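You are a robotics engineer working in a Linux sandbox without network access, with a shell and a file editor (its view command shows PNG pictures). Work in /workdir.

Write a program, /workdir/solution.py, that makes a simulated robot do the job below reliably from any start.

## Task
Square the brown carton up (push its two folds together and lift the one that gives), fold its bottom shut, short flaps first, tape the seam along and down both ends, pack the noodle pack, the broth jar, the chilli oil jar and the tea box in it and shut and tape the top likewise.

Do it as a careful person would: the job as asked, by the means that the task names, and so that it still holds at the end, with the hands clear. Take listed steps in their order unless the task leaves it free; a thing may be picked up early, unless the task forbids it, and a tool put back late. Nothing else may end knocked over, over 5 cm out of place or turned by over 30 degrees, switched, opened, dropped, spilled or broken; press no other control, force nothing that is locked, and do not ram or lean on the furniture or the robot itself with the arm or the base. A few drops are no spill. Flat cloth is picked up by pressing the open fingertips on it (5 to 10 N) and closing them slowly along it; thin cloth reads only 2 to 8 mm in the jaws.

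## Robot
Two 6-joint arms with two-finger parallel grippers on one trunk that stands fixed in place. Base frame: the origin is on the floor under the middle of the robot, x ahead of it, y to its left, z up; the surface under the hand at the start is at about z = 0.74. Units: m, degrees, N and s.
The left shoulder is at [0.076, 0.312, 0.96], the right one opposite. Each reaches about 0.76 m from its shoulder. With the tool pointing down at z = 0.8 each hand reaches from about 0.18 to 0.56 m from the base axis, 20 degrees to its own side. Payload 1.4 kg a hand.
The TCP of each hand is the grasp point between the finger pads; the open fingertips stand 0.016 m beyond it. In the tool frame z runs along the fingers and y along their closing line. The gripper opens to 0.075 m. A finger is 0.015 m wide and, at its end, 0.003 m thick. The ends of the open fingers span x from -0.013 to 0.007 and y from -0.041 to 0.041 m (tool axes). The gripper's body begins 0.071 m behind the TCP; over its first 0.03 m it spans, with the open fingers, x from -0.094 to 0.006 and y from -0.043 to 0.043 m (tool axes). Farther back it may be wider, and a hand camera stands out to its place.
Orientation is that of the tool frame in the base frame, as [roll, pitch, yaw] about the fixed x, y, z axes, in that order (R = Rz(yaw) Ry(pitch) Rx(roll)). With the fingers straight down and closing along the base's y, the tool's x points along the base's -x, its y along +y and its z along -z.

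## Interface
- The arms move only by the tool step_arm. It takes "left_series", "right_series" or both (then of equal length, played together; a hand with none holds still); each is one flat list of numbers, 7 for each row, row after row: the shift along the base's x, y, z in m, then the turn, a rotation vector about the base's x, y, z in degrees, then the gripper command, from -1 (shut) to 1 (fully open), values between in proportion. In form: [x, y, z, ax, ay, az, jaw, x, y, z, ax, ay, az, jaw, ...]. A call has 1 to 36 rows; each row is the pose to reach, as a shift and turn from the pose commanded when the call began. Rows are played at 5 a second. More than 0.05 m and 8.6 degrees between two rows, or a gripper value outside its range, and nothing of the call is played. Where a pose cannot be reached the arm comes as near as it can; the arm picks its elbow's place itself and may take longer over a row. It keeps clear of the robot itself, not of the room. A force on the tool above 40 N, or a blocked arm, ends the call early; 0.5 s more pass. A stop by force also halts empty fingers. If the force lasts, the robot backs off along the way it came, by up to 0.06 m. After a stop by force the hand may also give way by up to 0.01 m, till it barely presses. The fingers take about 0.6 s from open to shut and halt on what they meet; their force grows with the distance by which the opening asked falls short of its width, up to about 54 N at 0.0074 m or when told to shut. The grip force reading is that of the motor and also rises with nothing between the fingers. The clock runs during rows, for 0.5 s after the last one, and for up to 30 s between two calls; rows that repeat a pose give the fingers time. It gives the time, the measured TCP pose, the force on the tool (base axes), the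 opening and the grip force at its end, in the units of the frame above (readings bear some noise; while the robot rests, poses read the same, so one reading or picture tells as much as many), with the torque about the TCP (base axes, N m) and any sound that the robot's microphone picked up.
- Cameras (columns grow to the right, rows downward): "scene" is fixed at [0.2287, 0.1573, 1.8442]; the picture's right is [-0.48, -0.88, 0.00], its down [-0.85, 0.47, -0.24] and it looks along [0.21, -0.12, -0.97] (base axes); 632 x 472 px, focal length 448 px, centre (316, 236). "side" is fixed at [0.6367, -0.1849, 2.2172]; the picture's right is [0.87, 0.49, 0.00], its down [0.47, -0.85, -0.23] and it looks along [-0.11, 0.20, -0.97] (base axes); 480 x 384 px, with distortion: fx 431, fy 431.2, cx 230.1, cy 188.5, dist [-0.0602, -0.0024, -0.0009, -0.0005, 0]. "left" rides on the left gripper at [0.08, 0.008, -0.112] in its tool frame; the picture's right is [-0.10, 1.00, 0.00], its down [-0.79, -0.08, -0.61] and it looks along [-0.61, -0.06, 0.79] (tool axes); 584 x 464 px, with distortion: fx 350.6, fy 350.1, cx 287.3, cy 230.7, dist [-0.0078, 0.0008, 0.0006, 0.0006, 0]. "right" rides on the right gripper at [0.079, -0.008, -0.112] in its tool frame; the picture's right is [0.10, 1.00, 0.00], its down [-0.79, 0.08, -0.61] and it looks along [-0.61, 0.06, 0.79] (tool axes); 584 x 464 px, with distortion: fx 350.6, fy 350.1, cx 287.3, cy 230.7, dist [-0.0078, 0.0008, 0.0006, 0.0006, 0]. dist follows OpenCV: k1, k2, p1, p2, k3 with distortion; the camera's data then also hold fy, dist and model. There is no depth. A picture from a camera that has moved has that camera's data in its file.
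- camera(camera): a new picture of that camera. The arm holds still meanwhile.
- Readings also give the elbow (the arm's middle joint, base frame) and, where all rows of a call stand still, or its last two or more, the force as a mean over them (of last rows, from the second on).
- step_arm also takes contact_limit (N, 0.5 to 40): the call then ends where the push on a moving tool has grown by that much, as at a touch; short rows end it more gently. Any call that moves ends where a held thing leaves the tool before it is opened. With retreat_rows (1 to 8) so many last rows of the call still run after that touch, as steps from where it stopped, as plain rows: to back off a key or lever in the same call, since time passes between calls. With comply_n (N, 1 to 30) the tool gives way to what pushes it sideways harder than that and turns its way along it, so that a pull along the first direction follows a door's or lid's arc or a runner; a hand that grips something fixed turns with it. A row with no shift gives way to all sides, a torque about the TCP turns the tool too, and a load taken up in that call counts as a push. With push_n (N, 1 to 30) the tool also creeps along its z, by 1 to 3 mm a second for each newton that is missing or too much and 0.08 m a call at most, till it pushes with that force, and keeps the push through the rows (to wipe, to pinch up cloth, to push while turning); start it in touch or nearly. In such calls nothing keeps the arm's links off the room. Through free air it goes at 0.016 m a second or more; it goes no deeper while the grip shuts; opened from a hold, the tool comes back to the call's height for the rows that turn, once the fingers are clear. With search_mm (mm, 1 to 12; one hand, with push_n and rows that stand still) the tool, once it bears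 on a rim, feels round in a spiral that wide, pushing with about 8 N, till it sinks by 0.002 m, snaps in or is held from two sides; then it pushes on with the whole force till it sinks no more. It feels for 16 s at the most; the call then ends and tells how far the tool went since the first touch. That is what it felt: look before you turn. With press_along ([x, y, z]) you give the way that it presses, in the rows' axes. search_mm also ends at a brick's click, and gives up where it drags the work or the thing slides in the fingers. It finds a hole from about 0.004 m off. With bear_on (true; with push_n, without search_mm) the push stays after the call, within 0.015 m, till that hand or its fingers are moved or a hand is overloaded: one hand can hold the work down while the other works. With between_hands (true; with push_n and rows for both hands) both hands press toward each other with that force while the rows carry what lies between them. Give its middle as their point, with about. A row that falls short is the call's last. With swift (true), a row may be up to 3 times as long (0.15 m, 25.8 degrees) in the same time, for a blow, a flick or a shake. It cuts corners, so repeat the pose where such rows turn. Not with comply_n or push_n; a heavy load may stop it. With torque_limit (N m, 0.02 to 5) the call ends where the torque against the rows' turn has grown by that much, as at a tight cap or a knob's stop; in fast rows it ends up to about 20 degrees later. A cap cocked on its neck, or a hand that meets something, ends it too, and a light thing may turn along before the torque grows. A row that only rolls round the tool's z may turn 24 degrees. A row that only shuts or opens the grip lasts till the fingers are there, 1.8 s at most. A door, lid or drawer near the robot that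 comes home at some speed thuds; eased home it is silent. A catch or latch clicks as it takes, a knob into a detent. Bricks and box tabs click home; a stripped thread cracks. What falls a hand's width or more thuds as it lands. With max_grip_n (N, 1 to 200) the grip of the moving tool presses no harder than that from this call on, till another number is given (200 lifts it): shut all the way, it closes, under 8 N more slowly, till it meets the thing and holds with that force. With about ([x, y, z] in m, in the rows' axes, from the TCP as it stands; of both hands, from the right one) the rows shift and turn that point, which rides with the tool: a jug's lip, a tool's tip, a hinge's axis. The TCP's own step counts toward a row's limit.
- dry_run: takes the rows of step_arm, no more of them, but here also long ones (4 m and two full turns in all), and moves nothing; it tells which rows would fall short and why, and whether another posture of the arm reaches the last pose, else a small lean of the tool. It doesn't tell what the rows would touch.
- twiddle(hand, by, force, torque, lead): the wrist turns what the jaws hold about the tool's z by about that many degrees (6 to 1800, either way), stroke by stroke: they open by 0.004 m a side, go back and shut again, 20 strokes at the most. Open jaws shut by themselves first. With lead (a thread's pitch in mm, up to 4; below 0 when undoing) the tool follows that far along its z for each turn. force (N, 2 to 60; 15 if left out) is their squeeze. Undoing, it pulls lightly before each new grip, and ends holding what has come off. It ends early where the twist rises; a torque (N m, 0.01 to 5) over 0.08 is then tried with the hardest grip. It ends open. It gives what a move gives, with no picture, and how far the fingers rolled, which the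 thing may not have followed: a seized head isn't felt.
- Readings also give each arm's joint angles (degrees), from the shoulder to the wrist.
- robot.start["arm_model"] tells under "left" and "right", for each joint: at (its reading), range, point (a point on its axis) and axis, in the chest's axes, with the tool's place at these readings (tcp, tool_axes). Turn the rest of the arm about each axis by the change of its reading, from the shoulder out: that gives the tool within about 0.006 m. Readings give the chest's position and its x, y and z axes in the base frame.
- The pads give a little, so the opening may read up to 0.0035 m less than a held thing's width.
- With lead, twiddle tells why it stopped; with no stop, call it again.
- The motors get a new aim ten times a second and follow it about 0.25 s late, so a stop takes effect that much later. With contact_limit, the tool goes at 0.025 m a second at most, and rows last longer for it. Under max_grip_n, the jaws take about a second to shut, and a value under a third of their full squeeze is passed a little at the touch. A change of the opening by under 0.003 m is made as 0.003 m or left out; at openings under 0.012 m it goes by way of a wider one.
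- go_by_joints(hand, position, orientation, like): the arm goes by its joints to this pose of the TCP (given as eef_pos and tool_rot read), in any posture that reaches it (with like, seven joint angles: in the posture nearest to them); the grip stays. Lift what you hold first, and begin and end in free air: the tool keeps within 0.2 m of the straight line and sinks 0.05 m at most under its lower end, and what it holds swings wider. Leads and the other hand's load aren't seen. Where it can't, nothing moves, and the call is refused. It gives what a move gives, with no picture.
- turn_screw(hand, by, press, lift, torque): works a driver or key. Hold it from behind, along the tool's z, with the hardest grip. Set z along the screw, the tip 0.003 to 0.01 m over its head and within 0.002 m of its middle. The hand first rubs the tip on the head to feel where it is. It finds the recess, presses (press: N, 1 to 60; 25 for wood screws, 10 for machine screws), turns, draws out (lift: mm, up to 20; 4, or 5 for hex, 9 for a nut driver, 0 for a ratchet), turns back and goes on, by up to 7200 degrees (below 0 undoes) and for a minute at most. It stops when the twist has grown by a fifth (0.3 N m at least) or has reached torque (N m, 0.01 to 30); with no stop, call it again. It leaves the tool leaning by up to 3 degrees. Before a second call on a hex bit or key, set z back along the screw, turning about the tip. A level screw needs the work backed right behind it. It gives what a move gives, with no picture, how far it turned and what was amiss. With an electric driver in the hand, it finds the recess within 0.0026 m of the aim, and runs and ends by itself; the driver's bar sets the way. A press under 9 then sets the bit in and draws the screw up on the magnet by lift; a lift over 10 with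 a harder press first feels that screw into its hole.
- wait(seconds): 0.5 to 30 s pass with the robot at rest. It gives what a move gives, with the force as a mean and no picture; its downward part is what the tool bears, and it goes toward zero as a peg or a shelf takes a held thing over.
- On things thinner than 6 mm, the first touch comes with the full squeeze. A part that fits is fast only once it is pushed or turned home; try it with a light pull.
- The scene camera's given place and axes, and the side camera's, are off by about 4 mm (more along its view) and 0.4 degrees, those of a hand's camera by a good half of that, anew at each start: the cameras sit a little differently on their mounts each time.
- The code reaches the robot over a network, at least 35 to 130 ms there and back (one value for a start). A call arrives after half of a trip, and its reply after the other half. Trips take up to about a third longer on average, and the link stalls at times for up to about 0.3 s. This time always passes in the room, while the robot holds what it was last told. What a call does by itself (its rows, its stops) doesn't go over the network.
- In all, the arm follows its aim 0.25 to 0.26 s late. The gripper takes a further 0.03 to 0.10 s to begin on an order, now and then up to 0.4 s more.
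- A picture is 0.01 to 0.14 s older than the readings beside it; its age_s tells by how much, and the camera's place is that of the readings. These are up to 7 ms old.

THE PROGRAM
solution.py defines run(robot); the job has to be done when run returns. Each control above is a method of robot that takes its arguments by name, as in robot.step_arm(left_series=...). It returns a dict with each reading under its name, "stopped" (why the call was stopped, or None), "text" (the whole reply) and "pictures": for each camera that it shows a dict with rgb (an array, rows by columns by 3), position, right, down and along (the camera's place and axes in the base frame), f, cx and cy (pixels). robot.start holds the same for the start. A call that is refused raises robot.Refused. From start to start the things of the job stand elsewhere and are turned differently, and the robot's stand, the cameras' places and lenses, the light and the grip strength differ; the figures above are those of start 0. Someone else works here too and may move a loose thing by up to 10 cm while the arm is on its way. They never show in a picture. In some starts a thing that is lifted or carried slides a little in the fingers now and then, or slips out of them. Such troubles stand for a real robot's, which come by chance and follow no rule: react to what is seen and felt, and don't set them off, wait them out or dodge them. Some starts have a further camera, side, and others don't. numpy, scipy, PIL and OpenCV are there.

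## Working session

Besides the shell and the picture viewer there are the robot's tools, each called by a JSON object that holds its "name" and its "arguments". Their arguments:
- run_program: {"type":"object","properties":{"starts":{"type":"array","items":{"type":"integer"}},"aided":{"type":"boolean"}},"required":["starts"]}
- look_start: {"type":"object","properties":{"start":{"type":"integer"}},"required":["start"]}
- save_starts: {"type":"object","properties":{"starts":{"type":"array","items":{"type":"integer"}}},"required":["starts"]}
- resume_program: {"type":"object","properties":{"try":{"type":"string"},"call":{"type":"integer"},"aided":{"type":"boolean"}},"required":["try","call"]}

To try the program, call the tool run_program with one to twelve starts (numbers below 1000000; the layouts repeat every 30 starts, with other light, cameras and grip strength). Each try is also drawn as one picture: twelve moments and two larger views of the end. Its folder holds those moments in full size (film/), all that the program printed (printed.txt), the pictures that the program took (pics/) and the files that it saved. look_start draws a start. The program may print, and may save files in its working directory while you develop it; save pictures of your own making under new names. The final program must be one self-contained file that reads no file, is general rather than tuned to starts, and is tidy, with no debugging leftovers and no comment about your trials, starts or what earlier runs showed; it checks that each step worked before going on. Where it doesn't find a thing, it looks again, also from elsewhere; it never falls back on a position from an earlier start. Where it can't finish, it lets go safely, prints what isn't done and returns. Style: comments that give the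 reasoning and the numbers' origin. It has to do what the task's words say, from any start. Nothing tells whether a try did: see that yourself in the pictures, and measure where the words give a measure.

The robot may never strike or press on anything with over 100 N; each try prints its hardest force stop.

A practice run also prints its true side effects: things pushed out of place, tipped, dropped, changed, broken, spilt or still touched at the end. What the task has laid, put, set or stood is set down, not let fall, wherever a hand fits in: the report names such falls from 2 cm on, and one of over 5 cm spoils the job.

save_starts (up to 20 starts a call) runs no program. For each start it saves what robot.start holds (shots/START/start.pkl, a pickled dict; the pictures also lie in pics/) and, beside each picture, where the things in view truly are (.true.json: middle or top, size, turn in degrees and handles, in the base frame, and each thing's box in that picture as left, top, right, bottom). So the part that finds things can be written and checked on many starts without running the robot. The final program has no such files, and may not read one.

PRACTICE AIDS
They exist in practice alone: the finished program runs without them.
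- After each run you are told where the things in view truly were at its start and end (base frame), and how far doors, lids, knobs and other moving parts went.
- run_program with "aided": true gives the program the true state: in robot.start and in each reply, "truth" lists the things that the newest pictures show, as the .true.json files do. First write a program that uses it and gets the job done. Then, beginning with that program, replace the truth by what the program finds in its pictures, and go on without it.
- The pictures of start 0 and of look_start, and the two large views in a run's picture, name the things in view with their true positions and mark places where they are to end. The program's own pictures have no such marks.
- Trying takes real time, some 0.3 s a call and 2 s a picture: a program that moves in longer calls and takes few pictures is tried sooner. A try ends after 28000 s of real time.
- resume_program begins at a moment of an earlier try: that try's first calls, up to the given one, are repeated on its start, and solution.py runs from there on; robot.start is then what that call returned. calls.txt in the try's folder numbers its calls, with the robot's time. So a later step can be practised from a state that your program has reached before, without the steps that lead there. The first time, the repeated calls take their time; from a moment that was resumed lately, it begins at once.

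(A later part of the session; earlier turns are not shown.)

```bash
cd /workdir && cat src/j_tape.py src/l_job.py src/z_run.py && cat dev/nt && sed -n 1,200p src/dev.py
```

```text
# ---------------------------------------------------------------- taping

# With the camera toward the gun's nose the wrist has slack all along the seam.
TAPING_GRASP = Grasp(HANDLE, tool(Ry(-15) @ -Z, X), 0.022)


def hold_shut(scene, lid):
    """The left hand comes down astride the long flaps' edges; whether it has pressed both shut."""
    left = scene.left
    left.point = TIP
    scene.reach({left: (lid.at(0.04, 0, 0.085), leaning(lid.along, 40))}, jaw=opening(0.06))
    left.go(To(lid.at(0.04, 0, 0.04), speed=0.05), To(lid.at(0.04, 0, 0.025), push=-9 * Z, jaw=opening(0.044)),
            To(lid.at(0.04, 0, 0.008), push=-16 * Z, jaw=opening(0.032), speed=0.04), rest=0.6)
    nshow('astride',left); note(cstate())
    return norm(cross(left.at - left.aim, lid.along)) < 0.013       # along the seam they may slide


def lay_tape(scene, lid):
    """Roll the tape up the right end, along the seam and down the left end, and cut it.

    It rips audibly as it comes off the roll, and snaps when the roller gets 8 cm from where it
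    last stuck. The roller would jump at the corners, so it is lifted round them.
    """
    (left, right), along = scene.hands, lid.along
    wall, top = HALF[1] + 0.013, 0.017          # for the roller's middle; it is 22 mm thick
    # The top's tape goes down to the bottom's, at half the wall's height. Pressed on, the roller
    # ends 7 mm under its aim at the first end and 3 mm over it at the second.
    low = (-0.029, -0.041) if scene.carton.posture == 'upright' else (-0.05, -0.055)

    def roller(s, z, push=0 * Z, **pace):
        # The handle leans ahead more and more, so that the roller leads at the second end too.
        return To(lid.at(s, 0, z), gun_axes(np.interp(s, (-0.06, 0.09), (0, 60))), push=push, **{'speed': 0.035, **pace})

    def gun_axes(lean):
        nose = -cosd(lean) * Z - sind(lean) * along
        return np.column_stack([nose, cross(nose, lid.across), -lid.across]) @ scene.gun.grip[1].T

    def roll(*stops, rips=0, may_snap=False):
        done = right.go(*stops)
        a = right.at - lid.middle
        note(f"{a@along*1e3:.0f},{a@lid.across*1e3:.0f},{a[2]*1e3:.0f} F{right.force@along:.1f},{right.force[2]:.1f}" + ' R' * scene.rig.heard.count(' rip') + ' SNAP' * ('snap' in scene.rig.heard), gunerr(), cstate().split('shear')[-1])
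        if not right.holds:
            raise Slipped
        return done and (may_snap or 'snap' not in scene.rig.heard) and scene.rig.heard.count(' rip') >= rips

    def position():
        return (right.at - lid.middle) @ along
    for again in (False, True):
        right.point = compose(scene.gun.grip, (ROLLER, np.eye(3)))[0]
        stop = roller(-wall - 0.025, low[0])
        scene.reach({right: (stop.p, stop.R)})
        # The tape sticks only within 15 mm of the seam, and a slip of 5 degrees makes as much.
        if again or not scene.regauge(right):
            break
    note(gunerr())
    if not hold_shut(scene, lid) or not roll(roller(-wall, low[0]), roller(-wall, low[0], 5.5 * along, time=1), may_snap=True):
        return False
    first = position()
    if not roll(roller(first, -0.004, 5.5 * along), rips=1, may_snap=True):
        return False
    if not roll(roller(first - 0.002, -0.002, time=0.6), roller(first - 0.006, top + 0.024), roller(first + 0.027, top + 0.022),
                roller(first + 0.027, top, -7 * Z, time=1.2), roller(-0.055, top, -7 * Z), rips=1):
        return False
    # The tape now holds the flaps, and the left hand only has to keep the carton from sliding.
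    aside = lid.at(0.01, 0.054, 0.006)
    left.go(To(push=0 * Z), To(left.aim + 0.03 * Z, speed=0.06),
            To(aside + 0.03 * Z, tool(-Z - 0.89 * lid.across - 0.63 * along, along) @ Rz(10), jaw=-1), To(aside, speed=0.05), To(push=-18 * Z))
    if not roll(*[roller(s, top, -7 * Z, speed=0.04) for s in np.linspace(-0.03, 0.1, 6)], rips=3):
        return False
    if not roll(roller(0.1, top + 0.004, time=0.6), roller(wall + 0.01, top + 0.006), roller(wall + 0.01, -0.006),
                roller(wall, -0.006, -5 * along, time=0.8)):
        return False
    last = position()
    if not roll(roller(last, low[1], -5 * along), rips=1, may_snap=True):
        return False
    # Tipping the handle back brings the blade onto the tape.
    for lean in (50, 42, 34, 26):
        if not roll(To(R=gun_axes(lean), spin=20)):
            break
    note('cut', 'snap' in scene.rig.heard)
    return True


def tape(scene):
    """Tape the upper seam, and lay the gun down."""
    carton, gun, (left, right) = scene.carton, scene.gun, scene.hands

    def step():
        bring(scene, TAPE_AT, TAPE_YAW)
        scene.rest(left)
        if not take(scene, right, gun, [TAPING_GRASP], vec(0.36, -0.36), [Solid(drum(*TAPE_AT[:2], (0.6, 0.9), 0.32))]):
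            return False
        watch(scene)
        lid, done = Lid(carton), False
        if norm(level(carton.centre - TAPE_AT)) < 0.045:
            try:
                done = lay_tape(scene, lid)
            finally:
                back_off(scene, {right: 0.025 * unit(level(right.at - lid.middle)) + 0.01 * Z})
                back_off(scene, {left: 0.05 * Z + 0.02 * lid.across})
                scene.rest(left)
            right.go(To(level(right.aim, max(right.aim[2], lid.middle[2] + 0.05))))
        if done:
            lid.expect(90, lid.along, -lid.along, lid.across, -lid.across)
        put_aside(scene, right, vec(0.42, -0.45), gun.taken[:carton.posture == 'upright'])
        watch(scene)
        share = taped_share(upper_face(scene))
        note('taped', done, share, cstate())
        return done and share > 0.7
    retrying(scene, right, gun, step)


def put_back(scene):
    """Lay the gun where it was first taken from."""
    gun, right = scene.gun, scene.right
    home = p, R = gun.taken[0]
    back = beyond(gun, home)
    # At the edge of reach, a little off will do.
    goals = [(p + shift * unit(level(mount('right') - p)), Rz(yaw) @ R) for shift in (0, 0.012, 0.024) for yaw in (0, -8, 8)]

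    def step():
        scene.locate(gun, free=[right])
        if norm(gun.centre - p) < 0.035 and abs(wrap(gun.yaw - heading(R[:, 0]))) < 18:
            return True
        if not fits(scene, gun, home):
            bring(scene, FOLD_AT + 0.04 * Y, 90)
            scene.rest(scene.left)
        room = scene.room(right, gun, back=back)
        wanted = [grasp for grasp in grasps(gun) if easiest(room, goals, grasp)[0]]
        plan = plan_move(scene, right, gun, goals, back) or wanted and plan_staging(scene, right, gun, wanted, p[:2], ())
        if not plan:
            raise Stuck('the place of the tape gun is out of reach')
        carry_out(scene, right, gun, plan)
        scene.rest(right)
        return False
    retrying(scene, right, gun, step)


# ---------------------------------------------------------------- the job

STEPS = [('find the things', Scene.survey),
         ('make room', clear_away),
         ('square the carton up', square_up),
         ('stand it up', stand_up),
         ('fold the short bottom flaps', fold_shorts),
         ('fold the long bottom flaps', fold_longs),
         ('tape the bottom', tape),
         ('turn the carton over', turn_over),
         ('pack the goods', pack),
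         ('fold the short top flaps', fold_shorts),
         ('fold the long top flaps', fold_longs),
         ('tape the top', tape),
         ('put the tape gun back', put_back)]


def let_go(scene):
    """Take the pressure off, set down what is held, and raise the hands clear of everything."""
    failures = (Stuck, scene.rig.robot.Refused)
    for hand in scene.hands:
        with contextlib.suppress(*failures):
            if hand.push.any():
                back_off(scene, {hand: 0.04 * Z})
    for hand in scene.hands:
        with contextlib.suppress(*failures):
            if hand.held and hand.holds:
                put_aside(scene, hand, vec(0.4, 0.45 * hand.sign), hand.held.taken[:1])
            forget_load(hand)
            scene.rest(hand, jaw=1)


def run(robot):
    scene = Scene(robot)
    for k, (name, step) in enumerate(STEPS):
        try:
            step(scene)
        except (Stuck, robot.Refused) as reason:
            print(f'Stopped, because {reason}. Not done:', '; '.join(name for name, _ in STEPS[k:]))
            break
    let_go(scene)
#!/bin/bash
# nt run from to : compact notes between two checkpoint names
for f in /workdir/runs/$1*/notes.txt; do echo $f | cut -d/ -f4; awk -v a="== $2 " -v b="== $3 " 'index($0,a){p=1} a=="== - "&&NR==1{p=1} index($0,b){p=0} p' $f | sed -E 's/sup [0-9.]+ n.*//; s/ +/ /g; s/\[ /[/g' | cut -c1-${W:-170} | grep -E "${G:-.}"; done

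# ---- development only
import pickle, sys, os, time, io
np.set_printoptions(precision=3, suppress=True, linewidth=200)
QUIET=['out of reach','leant']
class Spy:
    """Logs every call; counts calls so that checkpoints can be resumed."""
    def __init__(s, robot, n0=0):
        s._r = robot; s.start = robot.start; s.Refused = robot.Refused; s.n = n0; s.log = []; s.truth = robot.start.get('truth', []); s.clock = 0; s.rd=robot.start; s.known={}
    def __getattr__(s, name):
        f = getattr(s._r, name)
        def call(**k):
            r = f(**k); s.n += 1; s.truth = r.get('truth', []); s.clock = r.get('clock', s.clock)
            if r['stopped']: (note if 'held thing left' in r['stopped'] else print)(f'  ({s.n}) STOP', r['stopped'][:110])
            if 'thud' in r['text']: print(f'  ({s.n}) thud')
            for line in r['text'].split('\n'):
                if any(w in line for w in QUIET): print(f'  ({s.n})', line.replace('approached as far as the arm can','')[:170])
            e = {a: b for a, b in r.items() if a not in ('pictures',)}
            if name == 'camera':
                p = r['pictures'][k['camera']]
                cv2.imwrite(f"c{s.n:04d}_{k['camera']}.jpg", p['rgb'][:, :, ::-1], [1, 97, cv2.IMWRITE_JPEG_SAMPLING_FACTOR, 0x111111])
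                e['cam'] = {a: b for a, b in p.items() if a != 'rgb'}; e['scene']=freeze(SCENE[0])
            s.known.update({t['name']:t for t in s.truth})
            s.log.append((s.n, name, k, e))
            return r
        return call
    def dump(s):
        pickle.dump(s.log, open('log.pkl', 'wb'))
SCENE=[None]; STEP=[0]
def freeze(sc):
    T=[sc.carton,sc.gun]+sc.goods
    return pickle.dumps(dict(hands={h.side:{k:(v if k!='held' else v and v.name) for k,v in h.__dict__.items() if k!='rig'} for h in sc.hands},
        cams={n:{k:v for k,v in c.__dict__.items() if k!='hand'} for n,c in sc.cameras.items()},
        things={t.name:{k:v for k,v in t.__dict__.items() if k not in('shape','colours','dots','size','weight','period','spread')} for t in T}, known=[t.name for t in sc.known],
        reading={k:v for k,v in sc.rig.reading.items() if k not in('pictures','truth','text','arm_model')}, extra={k:v for k,v in sc.__dict__.items() if k in getattr(sc,'KEEP',())}))
def thaw(spy,b):
    d=pickle.loads(b); spy.start={**d['reading'],**spy.start,'pictures':{}}; sc=Scene(spy); T={t.name:t for t in [sc.carton,sc.gun]+sc.goods}
    for h in sc.hands: h.__dict__.update(d['hands'][h.side]); h.held=T.get(h.held)
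    for n,c in d['cams'].items():
        k=Camera.__new__(Camera); k.__dict__.update(c); k.hand=getattr(sc.rig,n,None); sc.cameras[n]=k
        if k.hand: k.error=k.hand.error
    sc.fixed=[c for c in sc.cameras.values() if not c.hand]
    for n,t in d['things'].items(): T[n].__dict__.update(t)
    sc.known=[T[n] for n in d['known']]; sc.__dict__.update(d['extra']); return sc
def checkpoint(name, extra=None):
    sc=SCENE[0]; pickle.dump((sc.rig.robot.n, freeze(sc), STEP[0]), open(f'ck_{name}.pkl', 'wb'))
    note(f'== {name} call {sc.rig.robot.n} t={sc.rig.robot.clock:.0f} cpu={time.process_time():.0f}')
def begin(robot):
    ck=None
    if 'RESUME' in globals():
        key=lambda r:np.r_[r['left_eef_pos'],r['right_eef_pos']]; C=[pickle.loads(bytes.fromhex(x)) for x in RESUME]
        ck=min(C,key=lambda c:norm(key(pickle.loads(c[1])['reading'])-key(robot.start))) if 'left_eef_pos' in robot.start else C[0]
    spy = Spy(robot, ck[0] if ck else 0)
    SCENE[0]=thaw(spy,ck[1]) if ck else Scene(spy)
    return SCENE[0], (ck[2] if ck else None)
def truth(cam=None):
    r=SCENE[0].rig.robot
    if cam: r.camera(camera=cam)
    return {t['name'].replace('brown carton ', ''): t for t in r.truth}
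def nshow(*a): show(*a,print=note)
def show(tag, *hands, print=print):
    sc=SCENE[0]; o = f'({sc.rig.robot.n}) {tag}'
    for h in hands or sc.hands:
        o += f" |{h.side[0]} {np.round(h.at, 3)} e{np.round((h.at - h.aim) * 1000).astype(int)} F{np.round(h.force, 1)}"
        if h.width > 0.001 and h.jaw < opening(h.width) - 0.03: o += f' w{h.width}'
    print(o)
def flaps():
    t=truth(); return ' '.join(f"{''.join(w[0] for w in k.split())}={v['now']:.0f}" for k,v in sorted(t.items()) if 'now' in v and abs(v['now'])>2.5)
def errors(*things):
    sc=SCENE[0]; K=sc.rig.robot.known; o=''
    for t in things or sc.known:
        tr=K.get({'tape gun':'red tape gun','carton':'brown carton inside'}.get(t.name,t.name))
        if not tr: o+=f' {t.name[:3]} ?'; continue
        c=np.array(tr.get('centre',tr.get('top')))
        if t is sc.carton and t.posture=='lying': u=Rz(tr['yaw'])@X; c=c+.039*cross(Z,u)+.07*cosd(t.state[SHEAR])*u
        o+=f" {t.name[:3]} {np.round(t.state[:2]-1000*c[:2]).astype(int)}"+(f"{wrap(t.yaw-tr['yaw'],t.period):.0f}" if t.period else '')
    return o
SLACK=[]
_j=Hand.joints
def _joints(self,p,R):
    SLACK.append((round(slack(self.solve(p-R@self.point,R))),self.side[0],self.rig.robot.n)); return _j(self,p,R)
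Hand.joints=_joints
def slacks(lim=3):
    o={}
    for s,h,n in SLACK:
        if s<lim: o[(n,h)]=min(s,o.get((n,h),99))
    if o: print('slack',' '.join(f'{n}{h}:{s}' for (n,h),s in o.items()))
def run(robot):
    sc, extra = begin(robot)
    try: main(sc, extra)
    except Exception as e:
        import traceback; print(f'({sc.rig.robot.n})',repr(e)[:200],' '.join(f'{f.name}:{f.lineno}' for f in traceback.extract_tb(e.__traceback__)[2:]))
    finally: sc.rig.robot.dump(); slacks()
def cstate():
    sc=SCENE[0]; c=sc.carton; r=sc.rig.robot; t={k.replace('brown carton ',''):v for k,v in r.known.items()}; n=truth()
    o=f'({r.n}) {c.posture} {np.round(c.state).astype(int).tolist()}'
    for k,v in n.items():
        if 'wall' in k and 'now' in v: o+=f" shear {180-v['now'] if 'back' in k else v['now']:.0f}"; break
    i=n.get('inside')
    if i: o+=f" in {i['top']} {i['yaw']}"
    return o+' '+' '.join(f"{''.join(w[0] for w in k.split()[:2])}={v['now']:.0f}" for k,v in sorted(n.items()) if 'flap' in k and abs(v['now'])>2.5)
_w=globals().get('watch')
def watch(sc,**k):
    f=_w(sc,**k); note(cstate(),f'sup {f.support:.2f} n{f.count} d{np.round(f.doubt[:4],1)}'); return f
def note(*a):
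    print(*a,file=open('notes.txt','a'))

def gunerr():
    sc=SCENE[0]; t=truth().get('red tape gun'); g=sc.gun
    if t is None or g.grip is None: return 'gun -'
    p,G=compose(sc.right.tcp,g.grip); a,n=seam(sc.carton); e=np.array(t['centre'])-p; hd=np.array(t['handles'][0])-np.array(t['centre'])
    m=G@vec(-.0934,-.0182,0)
    return f"gun e(s,l,z) {np.round(1000*vec(e@a,e@n,e[2])).astype(int)} handle {np.round(1000*vec((hd-m)@a,(hd-m)@n,(hd-m)[2])).astype(int)} tilt {t['tilt']}"
def itemerr(h):
    t=truth().get(h.held.name)
    return '-' if t is None else f"e{np.round(1000*(vec(*t['centre'])-compose(h.tcp,h.held.grip)[0]))} tilt {t['tilt']}"
def packed():
    sc=SCENE[0]; t=truth('scene'); K=sc.rig.robot.known; i=K['brown carton inside']; a=Rz(wrap(i['yaw']-90,180)+90)@X; n=cross(a,Z); o=f"{i['top']} {i['yaw']}"
    for g in sc.goods:
        if g not in sc.known and g.name in t: d=vec(*t[g.name]['centre'])-i['top']; o+=f" | {g.name[:3]} {d@a*1e3:.0f},{d@n*1e3:.0f},{d[2]*1e3:.0f} tilt {t[g.name]['tilt']}"+(f" yaw {wrap(t[g.name]['yaw']-i['yaw'],g.period):.0f}" if g.period else '')
    return o
```

```bash
cd /workdir && cat src/f_scene.py
```

```text
# ---------------------------------------------------------------- the scene


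class Scene:
    """The things on the table, the cameras that find them, and the arms' ways between them."""

    def __init__(self, robot):
        self.rig = Rig(robot)
        self.hands = self.left, self.right = self.rig.hands
        self.cameras = {name: Camera(name, picture, getattr(self.rig, name, None))
                        for name, picture in robot.start['pictures'].items()}
        self.fixed = [c for c in self.cameras.values() if not c.hand]
        self.carton, self.gun = Carton(), tape_gun()
        self.goods = [packet('noodle pack', (0.115, 0.05, 0.042), 'cream', 180, 0.8),
                      jar('broth jar', 0.052, 0.066, 'brown', 'gold', 1.2),
                      jar('chilli oil jar', 0.044, 0.058, 'red', 'black', 0.9),
                      packet('tea box', (0.048, 0.048, 0.06), 'green', 90, 0.5)]
        self.known = []             # the things whose place is known
        self.sides = [-0.55, 0.55]  # no wall is nearer than the robot's stand needs
        self.rng = np.random.default_rng(0)

    def parts(self, *but):
        return [p for t in self.known if t not in but and t.grip is None for p in t.parts()]

    def other(self, hand):
        return self.right if hand is self.left else self.left

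    def room(self, hand, *but, alone=False, back=0.66):
        return Room(hand, self.parts(*but), None if alone else self.other(hand), self.sides, back)

    def note(self, thing, state):
        """Take in where a thing was found. The table reaches on beyond it."""
        thing.state = state
        self.known += [] if thing in self.known else [thing]
        y = np.vstack(thing.parts())[:, 1]
        self.sides = [min(self.sides[0], y.min() - 0.07), max(self.sides[1], y.max() + 0.07)]

    # ---- travelling

    def travel(self, goals, jaw=None, but=(), **options):
        """Swing hands through free air to joint angles, together if they keep to their sides."""
        def stops(hand, route):
            widths = [] if jaw is None else [To(jaw=jaw, time=0.2)]
            # The arm cuts corners, so it halts at each.
            return widths + [s for q in route for s in (To(q=q, speed=0.16 if hand.held else 0.22, spin=60), To(q=q, time=0.2))]

        def plan(hand, alone=False):
            width = max(hand.width, 0 if jaw is None else (jaw + 1) * 0.0375)
            return self.room(hand, *but, alone=alone, **options).route(hand.q, goals[hand], width)

        def inmost(hand, route):
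            swept = [q for a, b in zip([hand.q] + route, route) for q in np.linspace(a, b, 5)]
            return min((hand.sign * p[:, 1] - r).min() for p, r in (body(hand, q, hand.width) for q in swept))
        for _ in range(len(goals) + 2):
            routes = {h: plan(h, True) for h in goals} if len(goals) == 2 else {}
            if not routes or None in routes.values() or sum(inmost(h, r) for h, r in routes.items()) < 0.05:
                routes = next(({h: r} for h, r in ((h, plan(h)) for h in goals) if r), None)
            if not routes:
                raise Stuck(f'there is no clear way for the {next(iter(goals)).side} arm')
            starts = {h: h.q for h in routes}
            done = self.rig.go({h: stops(h, r) for h, r in routes.items()})
            if any(h.held and not h.holds for h in routes):
                raise Slipped
            if done:
                goals = {h: q for h, q in goals.items() if h not in routes}
            elif self.rig.reading['stopped']:
                self.rig.go({h: [To(q=h.q + (q - h.q) * min(1, 0.04 / (stride(q, h.q) + 1e-6)))] for h, q in starts.items()})
            if not goals:
                return
        raise Stuck('something is in the way of an arm')

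    def reach(self, poses, **options):
        """Bring hands' working points to poses through free air."""
        self.travel({h: h.joints(*pose) for h, pose in poses.items()}, **options)
        self.rig.settle(*poses)

    def rest(self, *hands, **options):
        self.travel({h: resting(h) for h in hands or self.hands}, **options)

    # ---- looking

    def shoot(self, camera, thing=None):
        picture = self.rig.robot.camera(camera=camera.name)['pictures'][camera.name]
        view = View(camera, self.hands, camera.joints(picture) if camera.hand else None)
        view.hide(self.parts())
        view.develop(picture['rgb'])
        view.hide(self.parts(thing))
        return view

    def glance(self, thing, count=2):
        """Pictures from the cameras that should show the most of a thing's outline."""
        shares = {}
        for camera in self.cameras.values():
            view = View(camera, self.hands)
            view.hide(self.parts(thing))
            shares[camera] = view.worth(thing)
        best = sorted(shares, key=shares.get, reverse=True)[:count]
        return [self.shoot(c, thing) for c in best if c is best[0] or shares[c] > 0.3 * shares[best[0]]]

    def peek(self, hand, target, thing, distances, merit=None):
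        """A picture of a place from a hand's camera that is brought there, or None."""
        options = viewpoints(self.room(hand), target, distances, 60 if merit else 12, self.rng)
        camera = self.cameras[hand.side]
        for q in sorted(options, key=lambda q: stride(q, hand.q) - (merit(View(camera, self.hands, q)) if merit else 0))[:4]:
            try:
                self.travel({hand: q})
            except Stuck:
                continue
            return self.shoot(camera, thing)
        return None

    def sight(self, rows, share):
        """Colours and their names at rows of points on or in the carton, for the rows that show from above.

        If no camera shows a share of them, the hands make way, and then one of them goes and looks.
        """
        solids, middle = [Solid(part) for part in self.carton.parts()], rows.mean((0, 1))

        def seen(view):
            return np.array([unit(view.eye - middle)[2] > 0.85 and all(map(view.shows, row))
                             and not any(s.hides(row, view.eye).any() for s in solids) for row in rows])

        def merit(view):
            return 9 * seen(view).mean() + unit(view.eye - middle)[2]
        for again in (False, True):
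            if again:
                self.rest()
            best = max((View(camera, self.hands) for camera in self.cameras.values()), key=merit)
            if seen(best).mean() >= share:
                view = self.shoot(best.camera, self.carton)
                break
        else:
            view = self.peek(self.left, middle, self.carton, (0.28, 0.42), merit)
            self.rest(self.left)
            if not view or not seen(view).any():
                raise Stuck('no camera shows the carton from above')
        columns, lines = np.moveaxis(np.round(view.pixels(rows[seen(view)])).astype(int), -1, 0)
        note('sight', view.camera.name, seen(view).mean())
        return cv2.blur(view.colour, (3, 3))[lines, columns], view.names[lines, columns]

    def follow(self, thing, views, spread):
        """The best fit at a thing's last place or within the 10 cm that someone may move it."""
        fit = Fit(thing, views, thing.state, spread)
        if fit.good and fit.support > 0.8:
            return fit
        yaws = thing.yaw + np.arange(-45, 46, 7.5) if thing.period else [0]
        score, state = search(thing, views, thing.state, 0.13, yaws)
        moved = Fit(thing, views, state, spread)
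        return moved if score > 0.2 and moved.good and (moved.count > fit.count or not fit.good) else fit

    def discover(self, thing, views):
        """The best fit of a thing anywhere on the table, or None."""
        best, merit = None, 0.15
        for view in views:
            view.hide(self.parts(thing))
        for place in blobs(thing, views, 5):
            state = np.r_[1000 * place, 0 if thing.state is None else thing.state[2:]]
            centre = thing.pose(state)[0]
            near = sorted((v for v in views if v.shows(centre)), key=lambda v: -v.worth(thing, state))[:3]
            if not near:
                continue
            _, state = search(thing, near, state, 0.02 + 0.4 * thing.size[0], np.arange(0, thing.period or 1, 15))
            score, state = search(thing, near, state, 0.03, state[2] + np.arange(-10, 11, 5) * bool(thing.period))
            if score > merit:
                fit = Fit(thing, near, state, thing.spread)
                if fit.good and score * fit.support > merit:
                    best, merit = fit, score * fit.support
        return best

    def locate(self, thing, spread=None, free=()):
        """See where a thing is now; if need be, the free hands go and look. Gives the fit."""
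        spread = thing.spread if spread is None else spread
        views = self.glance(thing)
        for attempt in range(6):
            fit = self.follow(thing, views, spread)
            # A small part of its outline may be taken for the wrong edges.
            if fit.good and (not free or attempt > 1 or sum(v.outline(thing, fit.state)[2] for v in views) > 0.55):
                thing.state = fit.state
                return fit
            if not free or attempt == 5:
                break
            if attempt == 0:
                self.rest(*free)
                views = self.glance(thing)
                continue
            hand = sorted(free, key=lambda h: -h.sign * thing.centre[1])[(attempt - 1) // 2 % len(free)]
            view = self.peek(hand, thing.centre, thing, (0.26 + thing.size[0] / 2, 0.45), lambda v: v.outline(thing)[2])
            self.rest(hand)
            views = ([view] if view else []) + [self.shoot(c, thing) for c in self.fixed]
        raise Lost(f'the {thing.name} is not to be seen')

    def find(self, things, views, free):
        """Look for things all over the table: in given views, then with the free hands' cameras."""
        places = [vec(x, y, TABLE) for x, y in ((0.5, -0.38), (0.5, 0.33), (0.48, 0), (0.68, -0.2),
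                                                (0.68, 0.2), (0.33, -0.3), (0.33, 0.3), (0.55, -0.5))]
        self.known = [t for t in self.known if t not in things]
        while True:
            for thing in things:
                fit = thing not in self.known and self.discover(thing, views)
                if fit:
                    self.note(thing, fit.state)
            missing = [t.name for t in things if t not in self.known]
            if not missing:
                return
            if not places:
                raise Stuck('not found: ' + ', '.join(missing))
            place = min(places, key=lambda p: sum(v.shows(p) for v in views))
            places = [p for p in places if p is not place]
            view = self.peek(max(free, key=lambda h: h.sign * place[1]), place, None, (0.35, 0.5))
            views = views + [self.shoot(c) for c in self.fixed[:1]] + ([view] if view else [])

    def gauge(self, hand):
        """How far a thing seems to be from its known grip, to the hand's own camera; None if unsure."""
        carried, hand.held = Carried(hand), None            # or the view would leave it out
        fit = Fit(carried, [self.shoot(self.cameras[hand.side])], np.zeros(3), vec(3, 1.5, 6), sag=0)
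        hand.held = carried.thing
        note('gauge', fit.state, fit.support, fit.count)
        return fit.state if fit.good else None

    def regauge(self, hand):
        """Whether a thing has slipped since it was gripped; against that look, the camera's errors cancel."""
        before, now = hand.held.gauged, self.gauge(hand)
        if before is None or now is None or abs(now[2] - before[2]) < 1.5:
            return False
        hand.held.grip = Carried(hand).grip(now - before)
        return True

    def review(self):
        """See whether someone has moved any of the loose things that are in view."""
        views = [self.shoot(c) for c in self.fixed]
        for thing in (t for t in self.known if t is not self.carton):
            for view in views:
                view.hide(self.parts(thing))
            if max(view.outline(thing)[2] for view in views) > 0.6:
                fit = self.follow(thing, views, thing.spread)
                if fit.good and norm(fit.state[:2] - thing.state[:2]) > 10:
                    thing.state = fit.state

    def survey(self):
        """Find the flat carton, calibrate arms and cameras on it, then find the other things."""
        carton = self.carton
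        self.rest(jaw=1)
        for _ in range(3):
            views = [self.shoot(c) for c in self.fixed]
            self.find([carton], views, self.hands)
            self.orient(views)
            for thing in [self.gun] + self.goods:       # known things are left out of its outline
                fit = thing not in self.known and self.discover(thing, views)
                if fit:
                    self.note(thing, fit.state)
            for view in views:
                view.hide(self.parts(carton))
            before = Fit(carton, views, carton.state, carton.spread)
            for hand in self.hands:
                views += self.circle(hand)
            after = self.follow(carton, [self.shoot(c, carton) for c in self.fixed], carton.spread)
            if before.good and norm(after.state[:3] - before.state[:3]) > 4:
                continue                                # someone moved it meanwhile
            shares = calibrate(carton, views)
            if np.median(shares) > 0.6:
                self.orient(views)
                self.find([self.gun] + self.goods, views + [self.shoot(c) for c in self.fixed], self.hands)
                return
        raise Stuck('the cameras do not agree on where the carton is')

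    def circle(self, hand, count=8):
        """Pictures of the carton from arm postures that differ as much as they can."""
        options = np.array(viewpoints(self.room(hand), self.carton.centre, (0.3, 0.5), 150, self.rng))
        chosen, views = [hand.q], []
        for _ in range(count):
            apart = cdist(options / options.std(0), np.array(chosen) / options.std(0)).min(1)
            chosen.append(options[apart.argmax()])
        chosen = chosen[1:]
        while chosen:
            q = chosen.pop(int(np.argmin([stride(q, hand.q) for q in chosen])))
            try:
                self.travel({hand: q})
            except Stuck:
                continue
            views.append(self.shoot(self.cameras[hand.side], self.carton))
        self.rest(hand)
        return views

    def orient(self, views):
        """The flat carton's outline fits either way round; the dark slots between its flaps tell."""
        def darkness(state):
            p, R = self.carton.pose(state)
            # The upper layer is a short wall and then a long one; its slots lie between them.
            slots = block(((SHORT - LONG) / 2,), np.r_[-0.105:-0.05:12j, 0.05:0.105:12j], (CARD,))
            depths = []
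            for view in views:
                at = view.pixels(p + (slots[:, None] + np.linspace(-0.016, 0.016, 17)[:, None] * X) @ R.T)
                columns, rows = np.moveaxis(np.round(at[view.inside(at).all(1)]).astype(int), -1, 0)
                light = view.colour[rows, columns, 2][(view.hidden[rows, columns] == 0).all(1)]
                depths += list(np.median(light, 1) - light.min(1))
            return np.mean(depths) if depths else 0
        self.carton.state = max((self.carton.state + np.r_[0, 0, a, np.zeros(9)] for a in (0, 180)), key=darkness)
        self.carton.state[2] = wrap(self.carton.yaw + 90) - 90
```

```bash
cd /workdir && cat src/g_handle.py
```

```text
# ---------------------------------------------------------------- picking and placing

# The gun in its own axes: the roller, its centre of weight, and the handle just behind the roll.
ROLLER, GUN_WEIGHT, HANDLE = vec(0.141, -0.05, 0), vec(0.012, -0.005, 0.005), vec(-0.044, -0.0174, 0.004)


class Grasp:
    """A pose of the TCP in a thing's axes, with the width between the jaws there."""

    def __init__(self, p, R, width, spare=0.03):
        self.pose, self.width, self.open = (p, R), width, min(0.075, width + spare)


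def grasps(thing):
    """The ways to take a thing by two of its sides, the steepest first."""
    if thing.name == 'tape gun':
        return [Grasp(HANDLE - back * X, tool(Ry(-tilt) @ -Z, side * X), 0.022) for back in (0, 0.025)
                for tilt in (10, 15, 25, 35, 42) for side in (-1, 1)]
    found = []
    for tilt in sorted(range(-165, 181, 15), key=abs) + [22, -22, 38, -38, 52, -52]:
        fingers = Ry(-tilt) @ -Z
        # The TCP goes 18 mm in from where the fingers' line enters the thing.
        depth = (thing.size / 2 / np.maximum(abs(fingers), 1e-6)).min() - 0.018
        found += [Grasp(-depth * fingers, tool(fingers, side * cross(fingers, Y)), thing.size[1]) for side in (1, -1)]
    # At the end of its reach the hand lies so flat that only a grip near the top keeps the camera up.
    edge = vec(-0.008 if not thing.period else 0.018 - thing.size[0] / 2, 0, thing.size[2] / 2 - 0.01)
    return found + [Grasp(edge, tool(Ry(-tilt) @ -Z, -X), thing.size[1]) for tilt in (45, 50, 55, 59, 62)]


def alike(thing, pose, askew=(0,)):
    """The poses in which a thing looks the same as in a given one, or is askew by some degrees."""
    return [(pose[0], Rz(b) @ pose[1] @ Rz(a)) for a in np.arange(0, 360, thing.period or 10) for b in askew]


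def ease(room, pose, grasp, touching=False):
    """Degrees of slack with which a hand takes a thing at a pose, comes and goes; 0 if it cannot."""
    p, R = compose(pose, grasp.pose)
    if R[2, 2] > -0.4 or abs(R[2, 1]) > 0.3:
        return 0
    joints = []
    for there in (p, p - 0.05 * R[:, 2], p + 0.03 * Z):
        joints.append(room.hand.solve(there, R))
        if slack(joints[-1]) < (4 if there is p else -4):
            return 0
    if not touching and any((room.gaps(q, grasp.open) < (0.008, 0.03, 0.005)).any() for q in joints[:2]):
        return 0
    return slack(joints[0])


def easiest(room, poses, grasp):
    return max(((ease(room, pose, grasp), pose) for pose in poses), key=lambda e: e[0])


def fits(scene, thing, pose):
    """Whether a thing would have 3 cm to spare all round at a pose."""
    points = placed([thing.dots], *pose)[0]
    return all(Solid(part).gap(points, 0) > 0.03 for part in scene.parts(thing))


def places(scene, thing, side, avoid=()):
    """Free upright poses on one side of the table, within the bounds that the stand leaves."""
    solids = [Solid(p) for p in scene.parts(thing)]
    for x, y in itertools.product(np.arange(0.28, 0.68, 0.02), side * np.arange(0.2, 0.5, 0.02)):
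        for yaw in np.arange(0, thing.period or 1, 10):
            pose = vec(x, y, TABLE + thing.size[2] / 2), Rz(yaw)
            points = placed([thing.dots], *pose)[0]
            low, high = points.min(0), points.max(0)
            if (low[0] > 0.245 and high[0] < 0.69 and low[1] > scene.sides[0] + 0.01 and high[1] < scene.sides[1] - 0.01
                    and all(s.gap(points, 0) > 0.003 for s in avoid)
                    and all(s.gap(points, 0) > 0.03 for s in solids if (s.low < high + 0.03).all() and (s.high > low - 0.03).all())):
                yield pose


def beyond(thing, pose=None):
    """The leaflet is at least this far, if a hand keeps to the robot's side of a thing."""
    return max(0.66, placed([thing.dots], *(pose or thing.pose()))[0][:, 0].max() + 0.03)


def plan_move(scene, hand, thing, goals, back=0):
    """For the first of some goals that can be reached: the pose taken, the grasp, the pose left."""
    room, starts = scene.room(hand, thing, back=max(back, beyond(thing))), []
    # Where no square grip is in reach, the shutting jaws turn a packet toward themselves.
    for askew in [(0,)] + [(-a, a) for a in (10, 20, 28) if thing.period in (90, 180)]:
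        starts = starts or [(grasp, pose) for grasp in grasps(thing)
                            for merit, pose in [easiest(room, alike(thing, thing.pose(), askew), grasp)] if merit]
    for goal in goals if starts else ():
        for grasp, start in starts:
            merit, end = easiest(room, alike(thing, goal), grasp)
            if merit:
                return start, grasp, end
    return None


def plan_staging(scene, hand, thing, wanted, near, area):
    """A move to a place outside an area and near a point, where the thing can be taken as wanted."""
    room = scene.room(hand, thing)
    spots = sorted(places(scene, thing, hand.sign, area), key=lambda pose: norm(pose[0][:2] - near))
    return plan_move(scene, hand, thing, (spot for spot in spots if not wanted
                                          or any(easiest(room, alike(thing, spot), g)[0] > 12 for g in wanted)))


def pick(scene, hand, thing, pose, grasp):
    """Take a thing and lift it; False if it has to be planned anew, because it was not there."""
    hand.point = TCP
    p, R = compose(pose, grasp.pose)
    scene.reach({hand: (p - 0.05 * R[:, 2], R)}, jaw=opening(0.075 if thing.size[1] < 0.06 else grasp.open),
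                back=beyond(thing))
    # A last look from close by tells where it is against the fingers, and whether it was moved.
    before, yaw = thing.centre, thing.yaw
    fit = scene.follow(thing, [scene.shoot(scene.cameras[hand.side], thing)], thing.spread)
    if fit.good:
        thing.state = fit.state
    elif norm(thing.missed - before) > 0.01:        # else it has been found here again since
        thing.missed = before
        scene.locate(thing)
    turned = wrap(thing.yaw - yaw, thing.period) if thing.period else 0
    if norm(thing.centre - before) > 0.015 or abs(turned) > 10:
        return False
    pose = thing.centre + fit.good * 0.8 * fit.sag * Z, Rz(turned) @ pose[1]
    p, R = compose(pose, grasp.pose)
    hand.go(To(p - 0.04 * R[:, 2], R, jaw=opening(grasp.open)), To(p, speed=0.08))
    if norm(hand.at - hand.aim) < 0.018:            # else a finger has landed on it
        scene.rig.settle(hand)
        # The gun needs the hardest grip against its overhang; packets and jars need little.
        hand.go(To(jaw=-1, time=1.0), rest=0.4, max_grip_n=200 if thing is scene.gun else 12)
    if hand.jaw > -1 or not grasp.width - 0.012 < hand.width < grasp.width + 0.005:
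        hand.go(To(jaw=opening(grasp.open), time=0.8), To(p - 0.05 * R[:, 2]))
        return False
    # Shutting centres the thing between the jaws.
    centre, axes = compose(inverse(hand.tcp), pose)
    nominal = inverse(grasp.pose)
    thing.grip = vec(centre[0], nominal[0][1], centre[2]), nominal[1]
    hand.held, thing.taken = thing, thing.taken + [pose]
    thing.gauged = scene.gauge(hand) if thing is scene.gun else None
    hand.load = thing.weight, compose(thing.grip, (GUN_WEIGHT if thing is scene.gun else TCP, np.eye(3)))[0]
    hand.go(To(p + 0.03 * Z, speed=0.06))
    if not hand.holds:
        raise Slipped
    return True


def forget_load(hand):
    if hand.held:
        hand.held.grip = None
    hand.held, hand.load = None, (0.0, TCP)


def release(scene, hand, pose, width):
    """Set down what the hand holds, just below it, and open the jaws to a width."""
    thing, (p, R) = hand.held, compose(pose, inverse(hand.held.grip))
    hand.go(To(p + 0.006 * Z, R, speed=0.06), To(p, push=-1.5 * Z, speed=0.03), rest=0.4)
    if not hand.holds:
        raise Slipped
    thing.rest = np.eye(3)
    thing.put(pose[0], heading(pose[1][:, 0]))
    forget_load(hand)
    hand.go(To(hand.at, push=0 * Z, time=0.4), To(jaw=opening(width), time=0.6), rest=0.4)


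def put_down(scene, hand, pose, grasp):
    hand.point = TCP
    p, R = compose(pose, inverse(hand.held.grip))
    scene.reach({hand: (p + 0.03 * Z, R)}, back=max(beyond(hand.held), beyond(hand.held, pose)))
    release(scene, hand, pose, grasp.open)
    hand.go(To(p - 0.05 * R[:, 2] + 0.01 * Z, speed=0.1))


def put_aside(scene, hand, near, best=()):
    """Set what a hand holds down: at a best pose, out of the way near a point, or where it was taken."""
    thing = hand.held
    room, grasp = scene.room(hand, thing), Grasp(*inverse(thing.grip), hand.width)
    spots = [pose for pose in best if fits(scene, thing, pose)] + sorted(
        places(scene, thing, hand.sign, work_area(scene)), key=lambda pose: norm(pose[0][:2] - near))
    put_down(scene, hand, next((spot for spot in spots if ease(room, spot, grasp) > 8), thing.pose()), grasp)


def retrying(scene, hand, thing, step):
    """Repeat a step with a thing until it says that it is done; find the thing anew after a mishap."""
    for _ in range(8):
        try:
            if step():
                return
        except (Slipped, Lost):
            forget_load(hand)
            hand.point = TCP
            hand.go(To(hand.aim + 0.03 * Z, push=0 * Z, jaw=1))
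            scene.rest(hand)
            scene.find([thing], [scene.shoot(c) for c in scene.fixed + [scene.cameras[hand.side]]], [hand])
    raise Stuck(f'the {thing.name} cannot be handled')


def carry_out(scene, hand, thing, plan):
    start, grasp, end = plan
    if not pick(scene, hand, thing, start, grasp):
        return False
    put_down(scene, hand, end, grasp)
    return True


def plan_pick(scene, hand, thing, wanted):
    room = scene.room(hand, thing, back=beyond(thing))
    return next(((pose, grasp) for grasp in wanted
                 for merit, pose in [easiest(room, alike(thing, thing.pose()), grasp)] if merit), None)


def take(scene, hand, thing, wanted, near, area=()):
    """Get a thing into the hand in a wanted grasp, setting it down near a point first if need be."""
    plan = plan_pick(scene, hand, thing, wanted)
    if plan:
        return pick(scene, hand, thing, *plan)
    plan = plan_staging(scene, hand, thing, wanted, near, area)
    if not plan:
        raise Stuck(f'the {thing.name} is out of reach')
    carry_out(scene, hand, thing, plan)
    return False


def hand_for(scene, thing):
    """The packets stand on the left, the jars and the gun on the right."""
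    return scene.left if thing.period in (90, 180) else scene.right


def work_area(scene):
    """Where carton and hands will go: squared and turned over, swung round, taped, and pulled in."""
    carton, heights = scene.carton, (0.6, 0.9)
    area = [block((0.18, 0.56), (-0.365, 0.365), heights), drum(*FLAT_AT[:2], heights, 0.47),
            drum(0.6, -0.125, heights, 0.2), drum(*TAPE_AT[:2], heights, 0.34)]
    if carton.state[SHEAR] < 20:
        corners = np.vstack(carton.parts()) - carton.centre
        area.append(np.vstack([level(c, z) + 1.1 * corners for c in (carton.centre, FLAT_AT) for z in heights]))
    return [Solid(part) for part in area]


def packing_grasps(thing):
    """From above and shallow, so that the hand fits into the carton: (tilt, off the middle, depth)."""
    tilt, off, depth = {'noodle pack': (-3, 0.018, 0.004), 'broth jar': (10, 0, 0.015),
                        'chilli oil jar': (11, 0, 0.01), 'tea box': (12, 0, 0.01)}[thing.name]
    return [Grasp(vec(off, 0, thing.size[2] / 2 - depth), tool(Ry(-tilt) @ -Z, -X), thing.size[1])]


def in_area(thing, pose, area):
    return any(s.gap(placed([thing.dots], *pose)[0], 0) < -0.008 for s in area)


def plan_aside(scene, thing, area):
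    hand = hand_for(scene, thing)
    if thing is scene.gun:
        # Where the jars have taken all the room, it goes back to a place that it came from.
        plans = (plan_move(scene, hand, thing, [pose], beyond(thing, pose)) for pose in thing.taken[::-1]
                 if fits(scene, thing, pose) and not in_area(thing, pose, area))
        return plan_staging(scene, hand, thing, [], vec(0.42, -0.45), area) or next(filter(None, plans), None)
    # Best is a place near the robot, from which it can later be taken from straight above.
    near = vec(0.3, 0.45 * hand.sign)
    return (plan_staging(scene, hand, thing, packing_grasps(thing), near, area)
            or plan_staging(scene, hand, thing, [], near, area))


def clear_away(scene):
    """Move the things that stand where the carton will be worked on to the sides."""
    area = work_area(scene)
    for _ in range(12):
        things = [scene.gun] + sorted((t for t in scene.goods if t in scene.known), key=lambda t: t.centre[0])
        things = [t for t in things if in_area(t, t.pose(), area)]
        if not things:
            return
        thing = next((t for t in things if plan_aside(scene, t, area)), None)
        if not thing:
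            raise Stuck(f'there is no room for the {things[0].name}')

        def step():
            plan = plan_aside(scene, thing, area)
            return not plan or carry_out(scene, hand_for(scene, thing), thing, plan)
        retrying(scene, hand_for(scene, thing), thing, step)
    raise Stuck('the table cannot be cleared')
```

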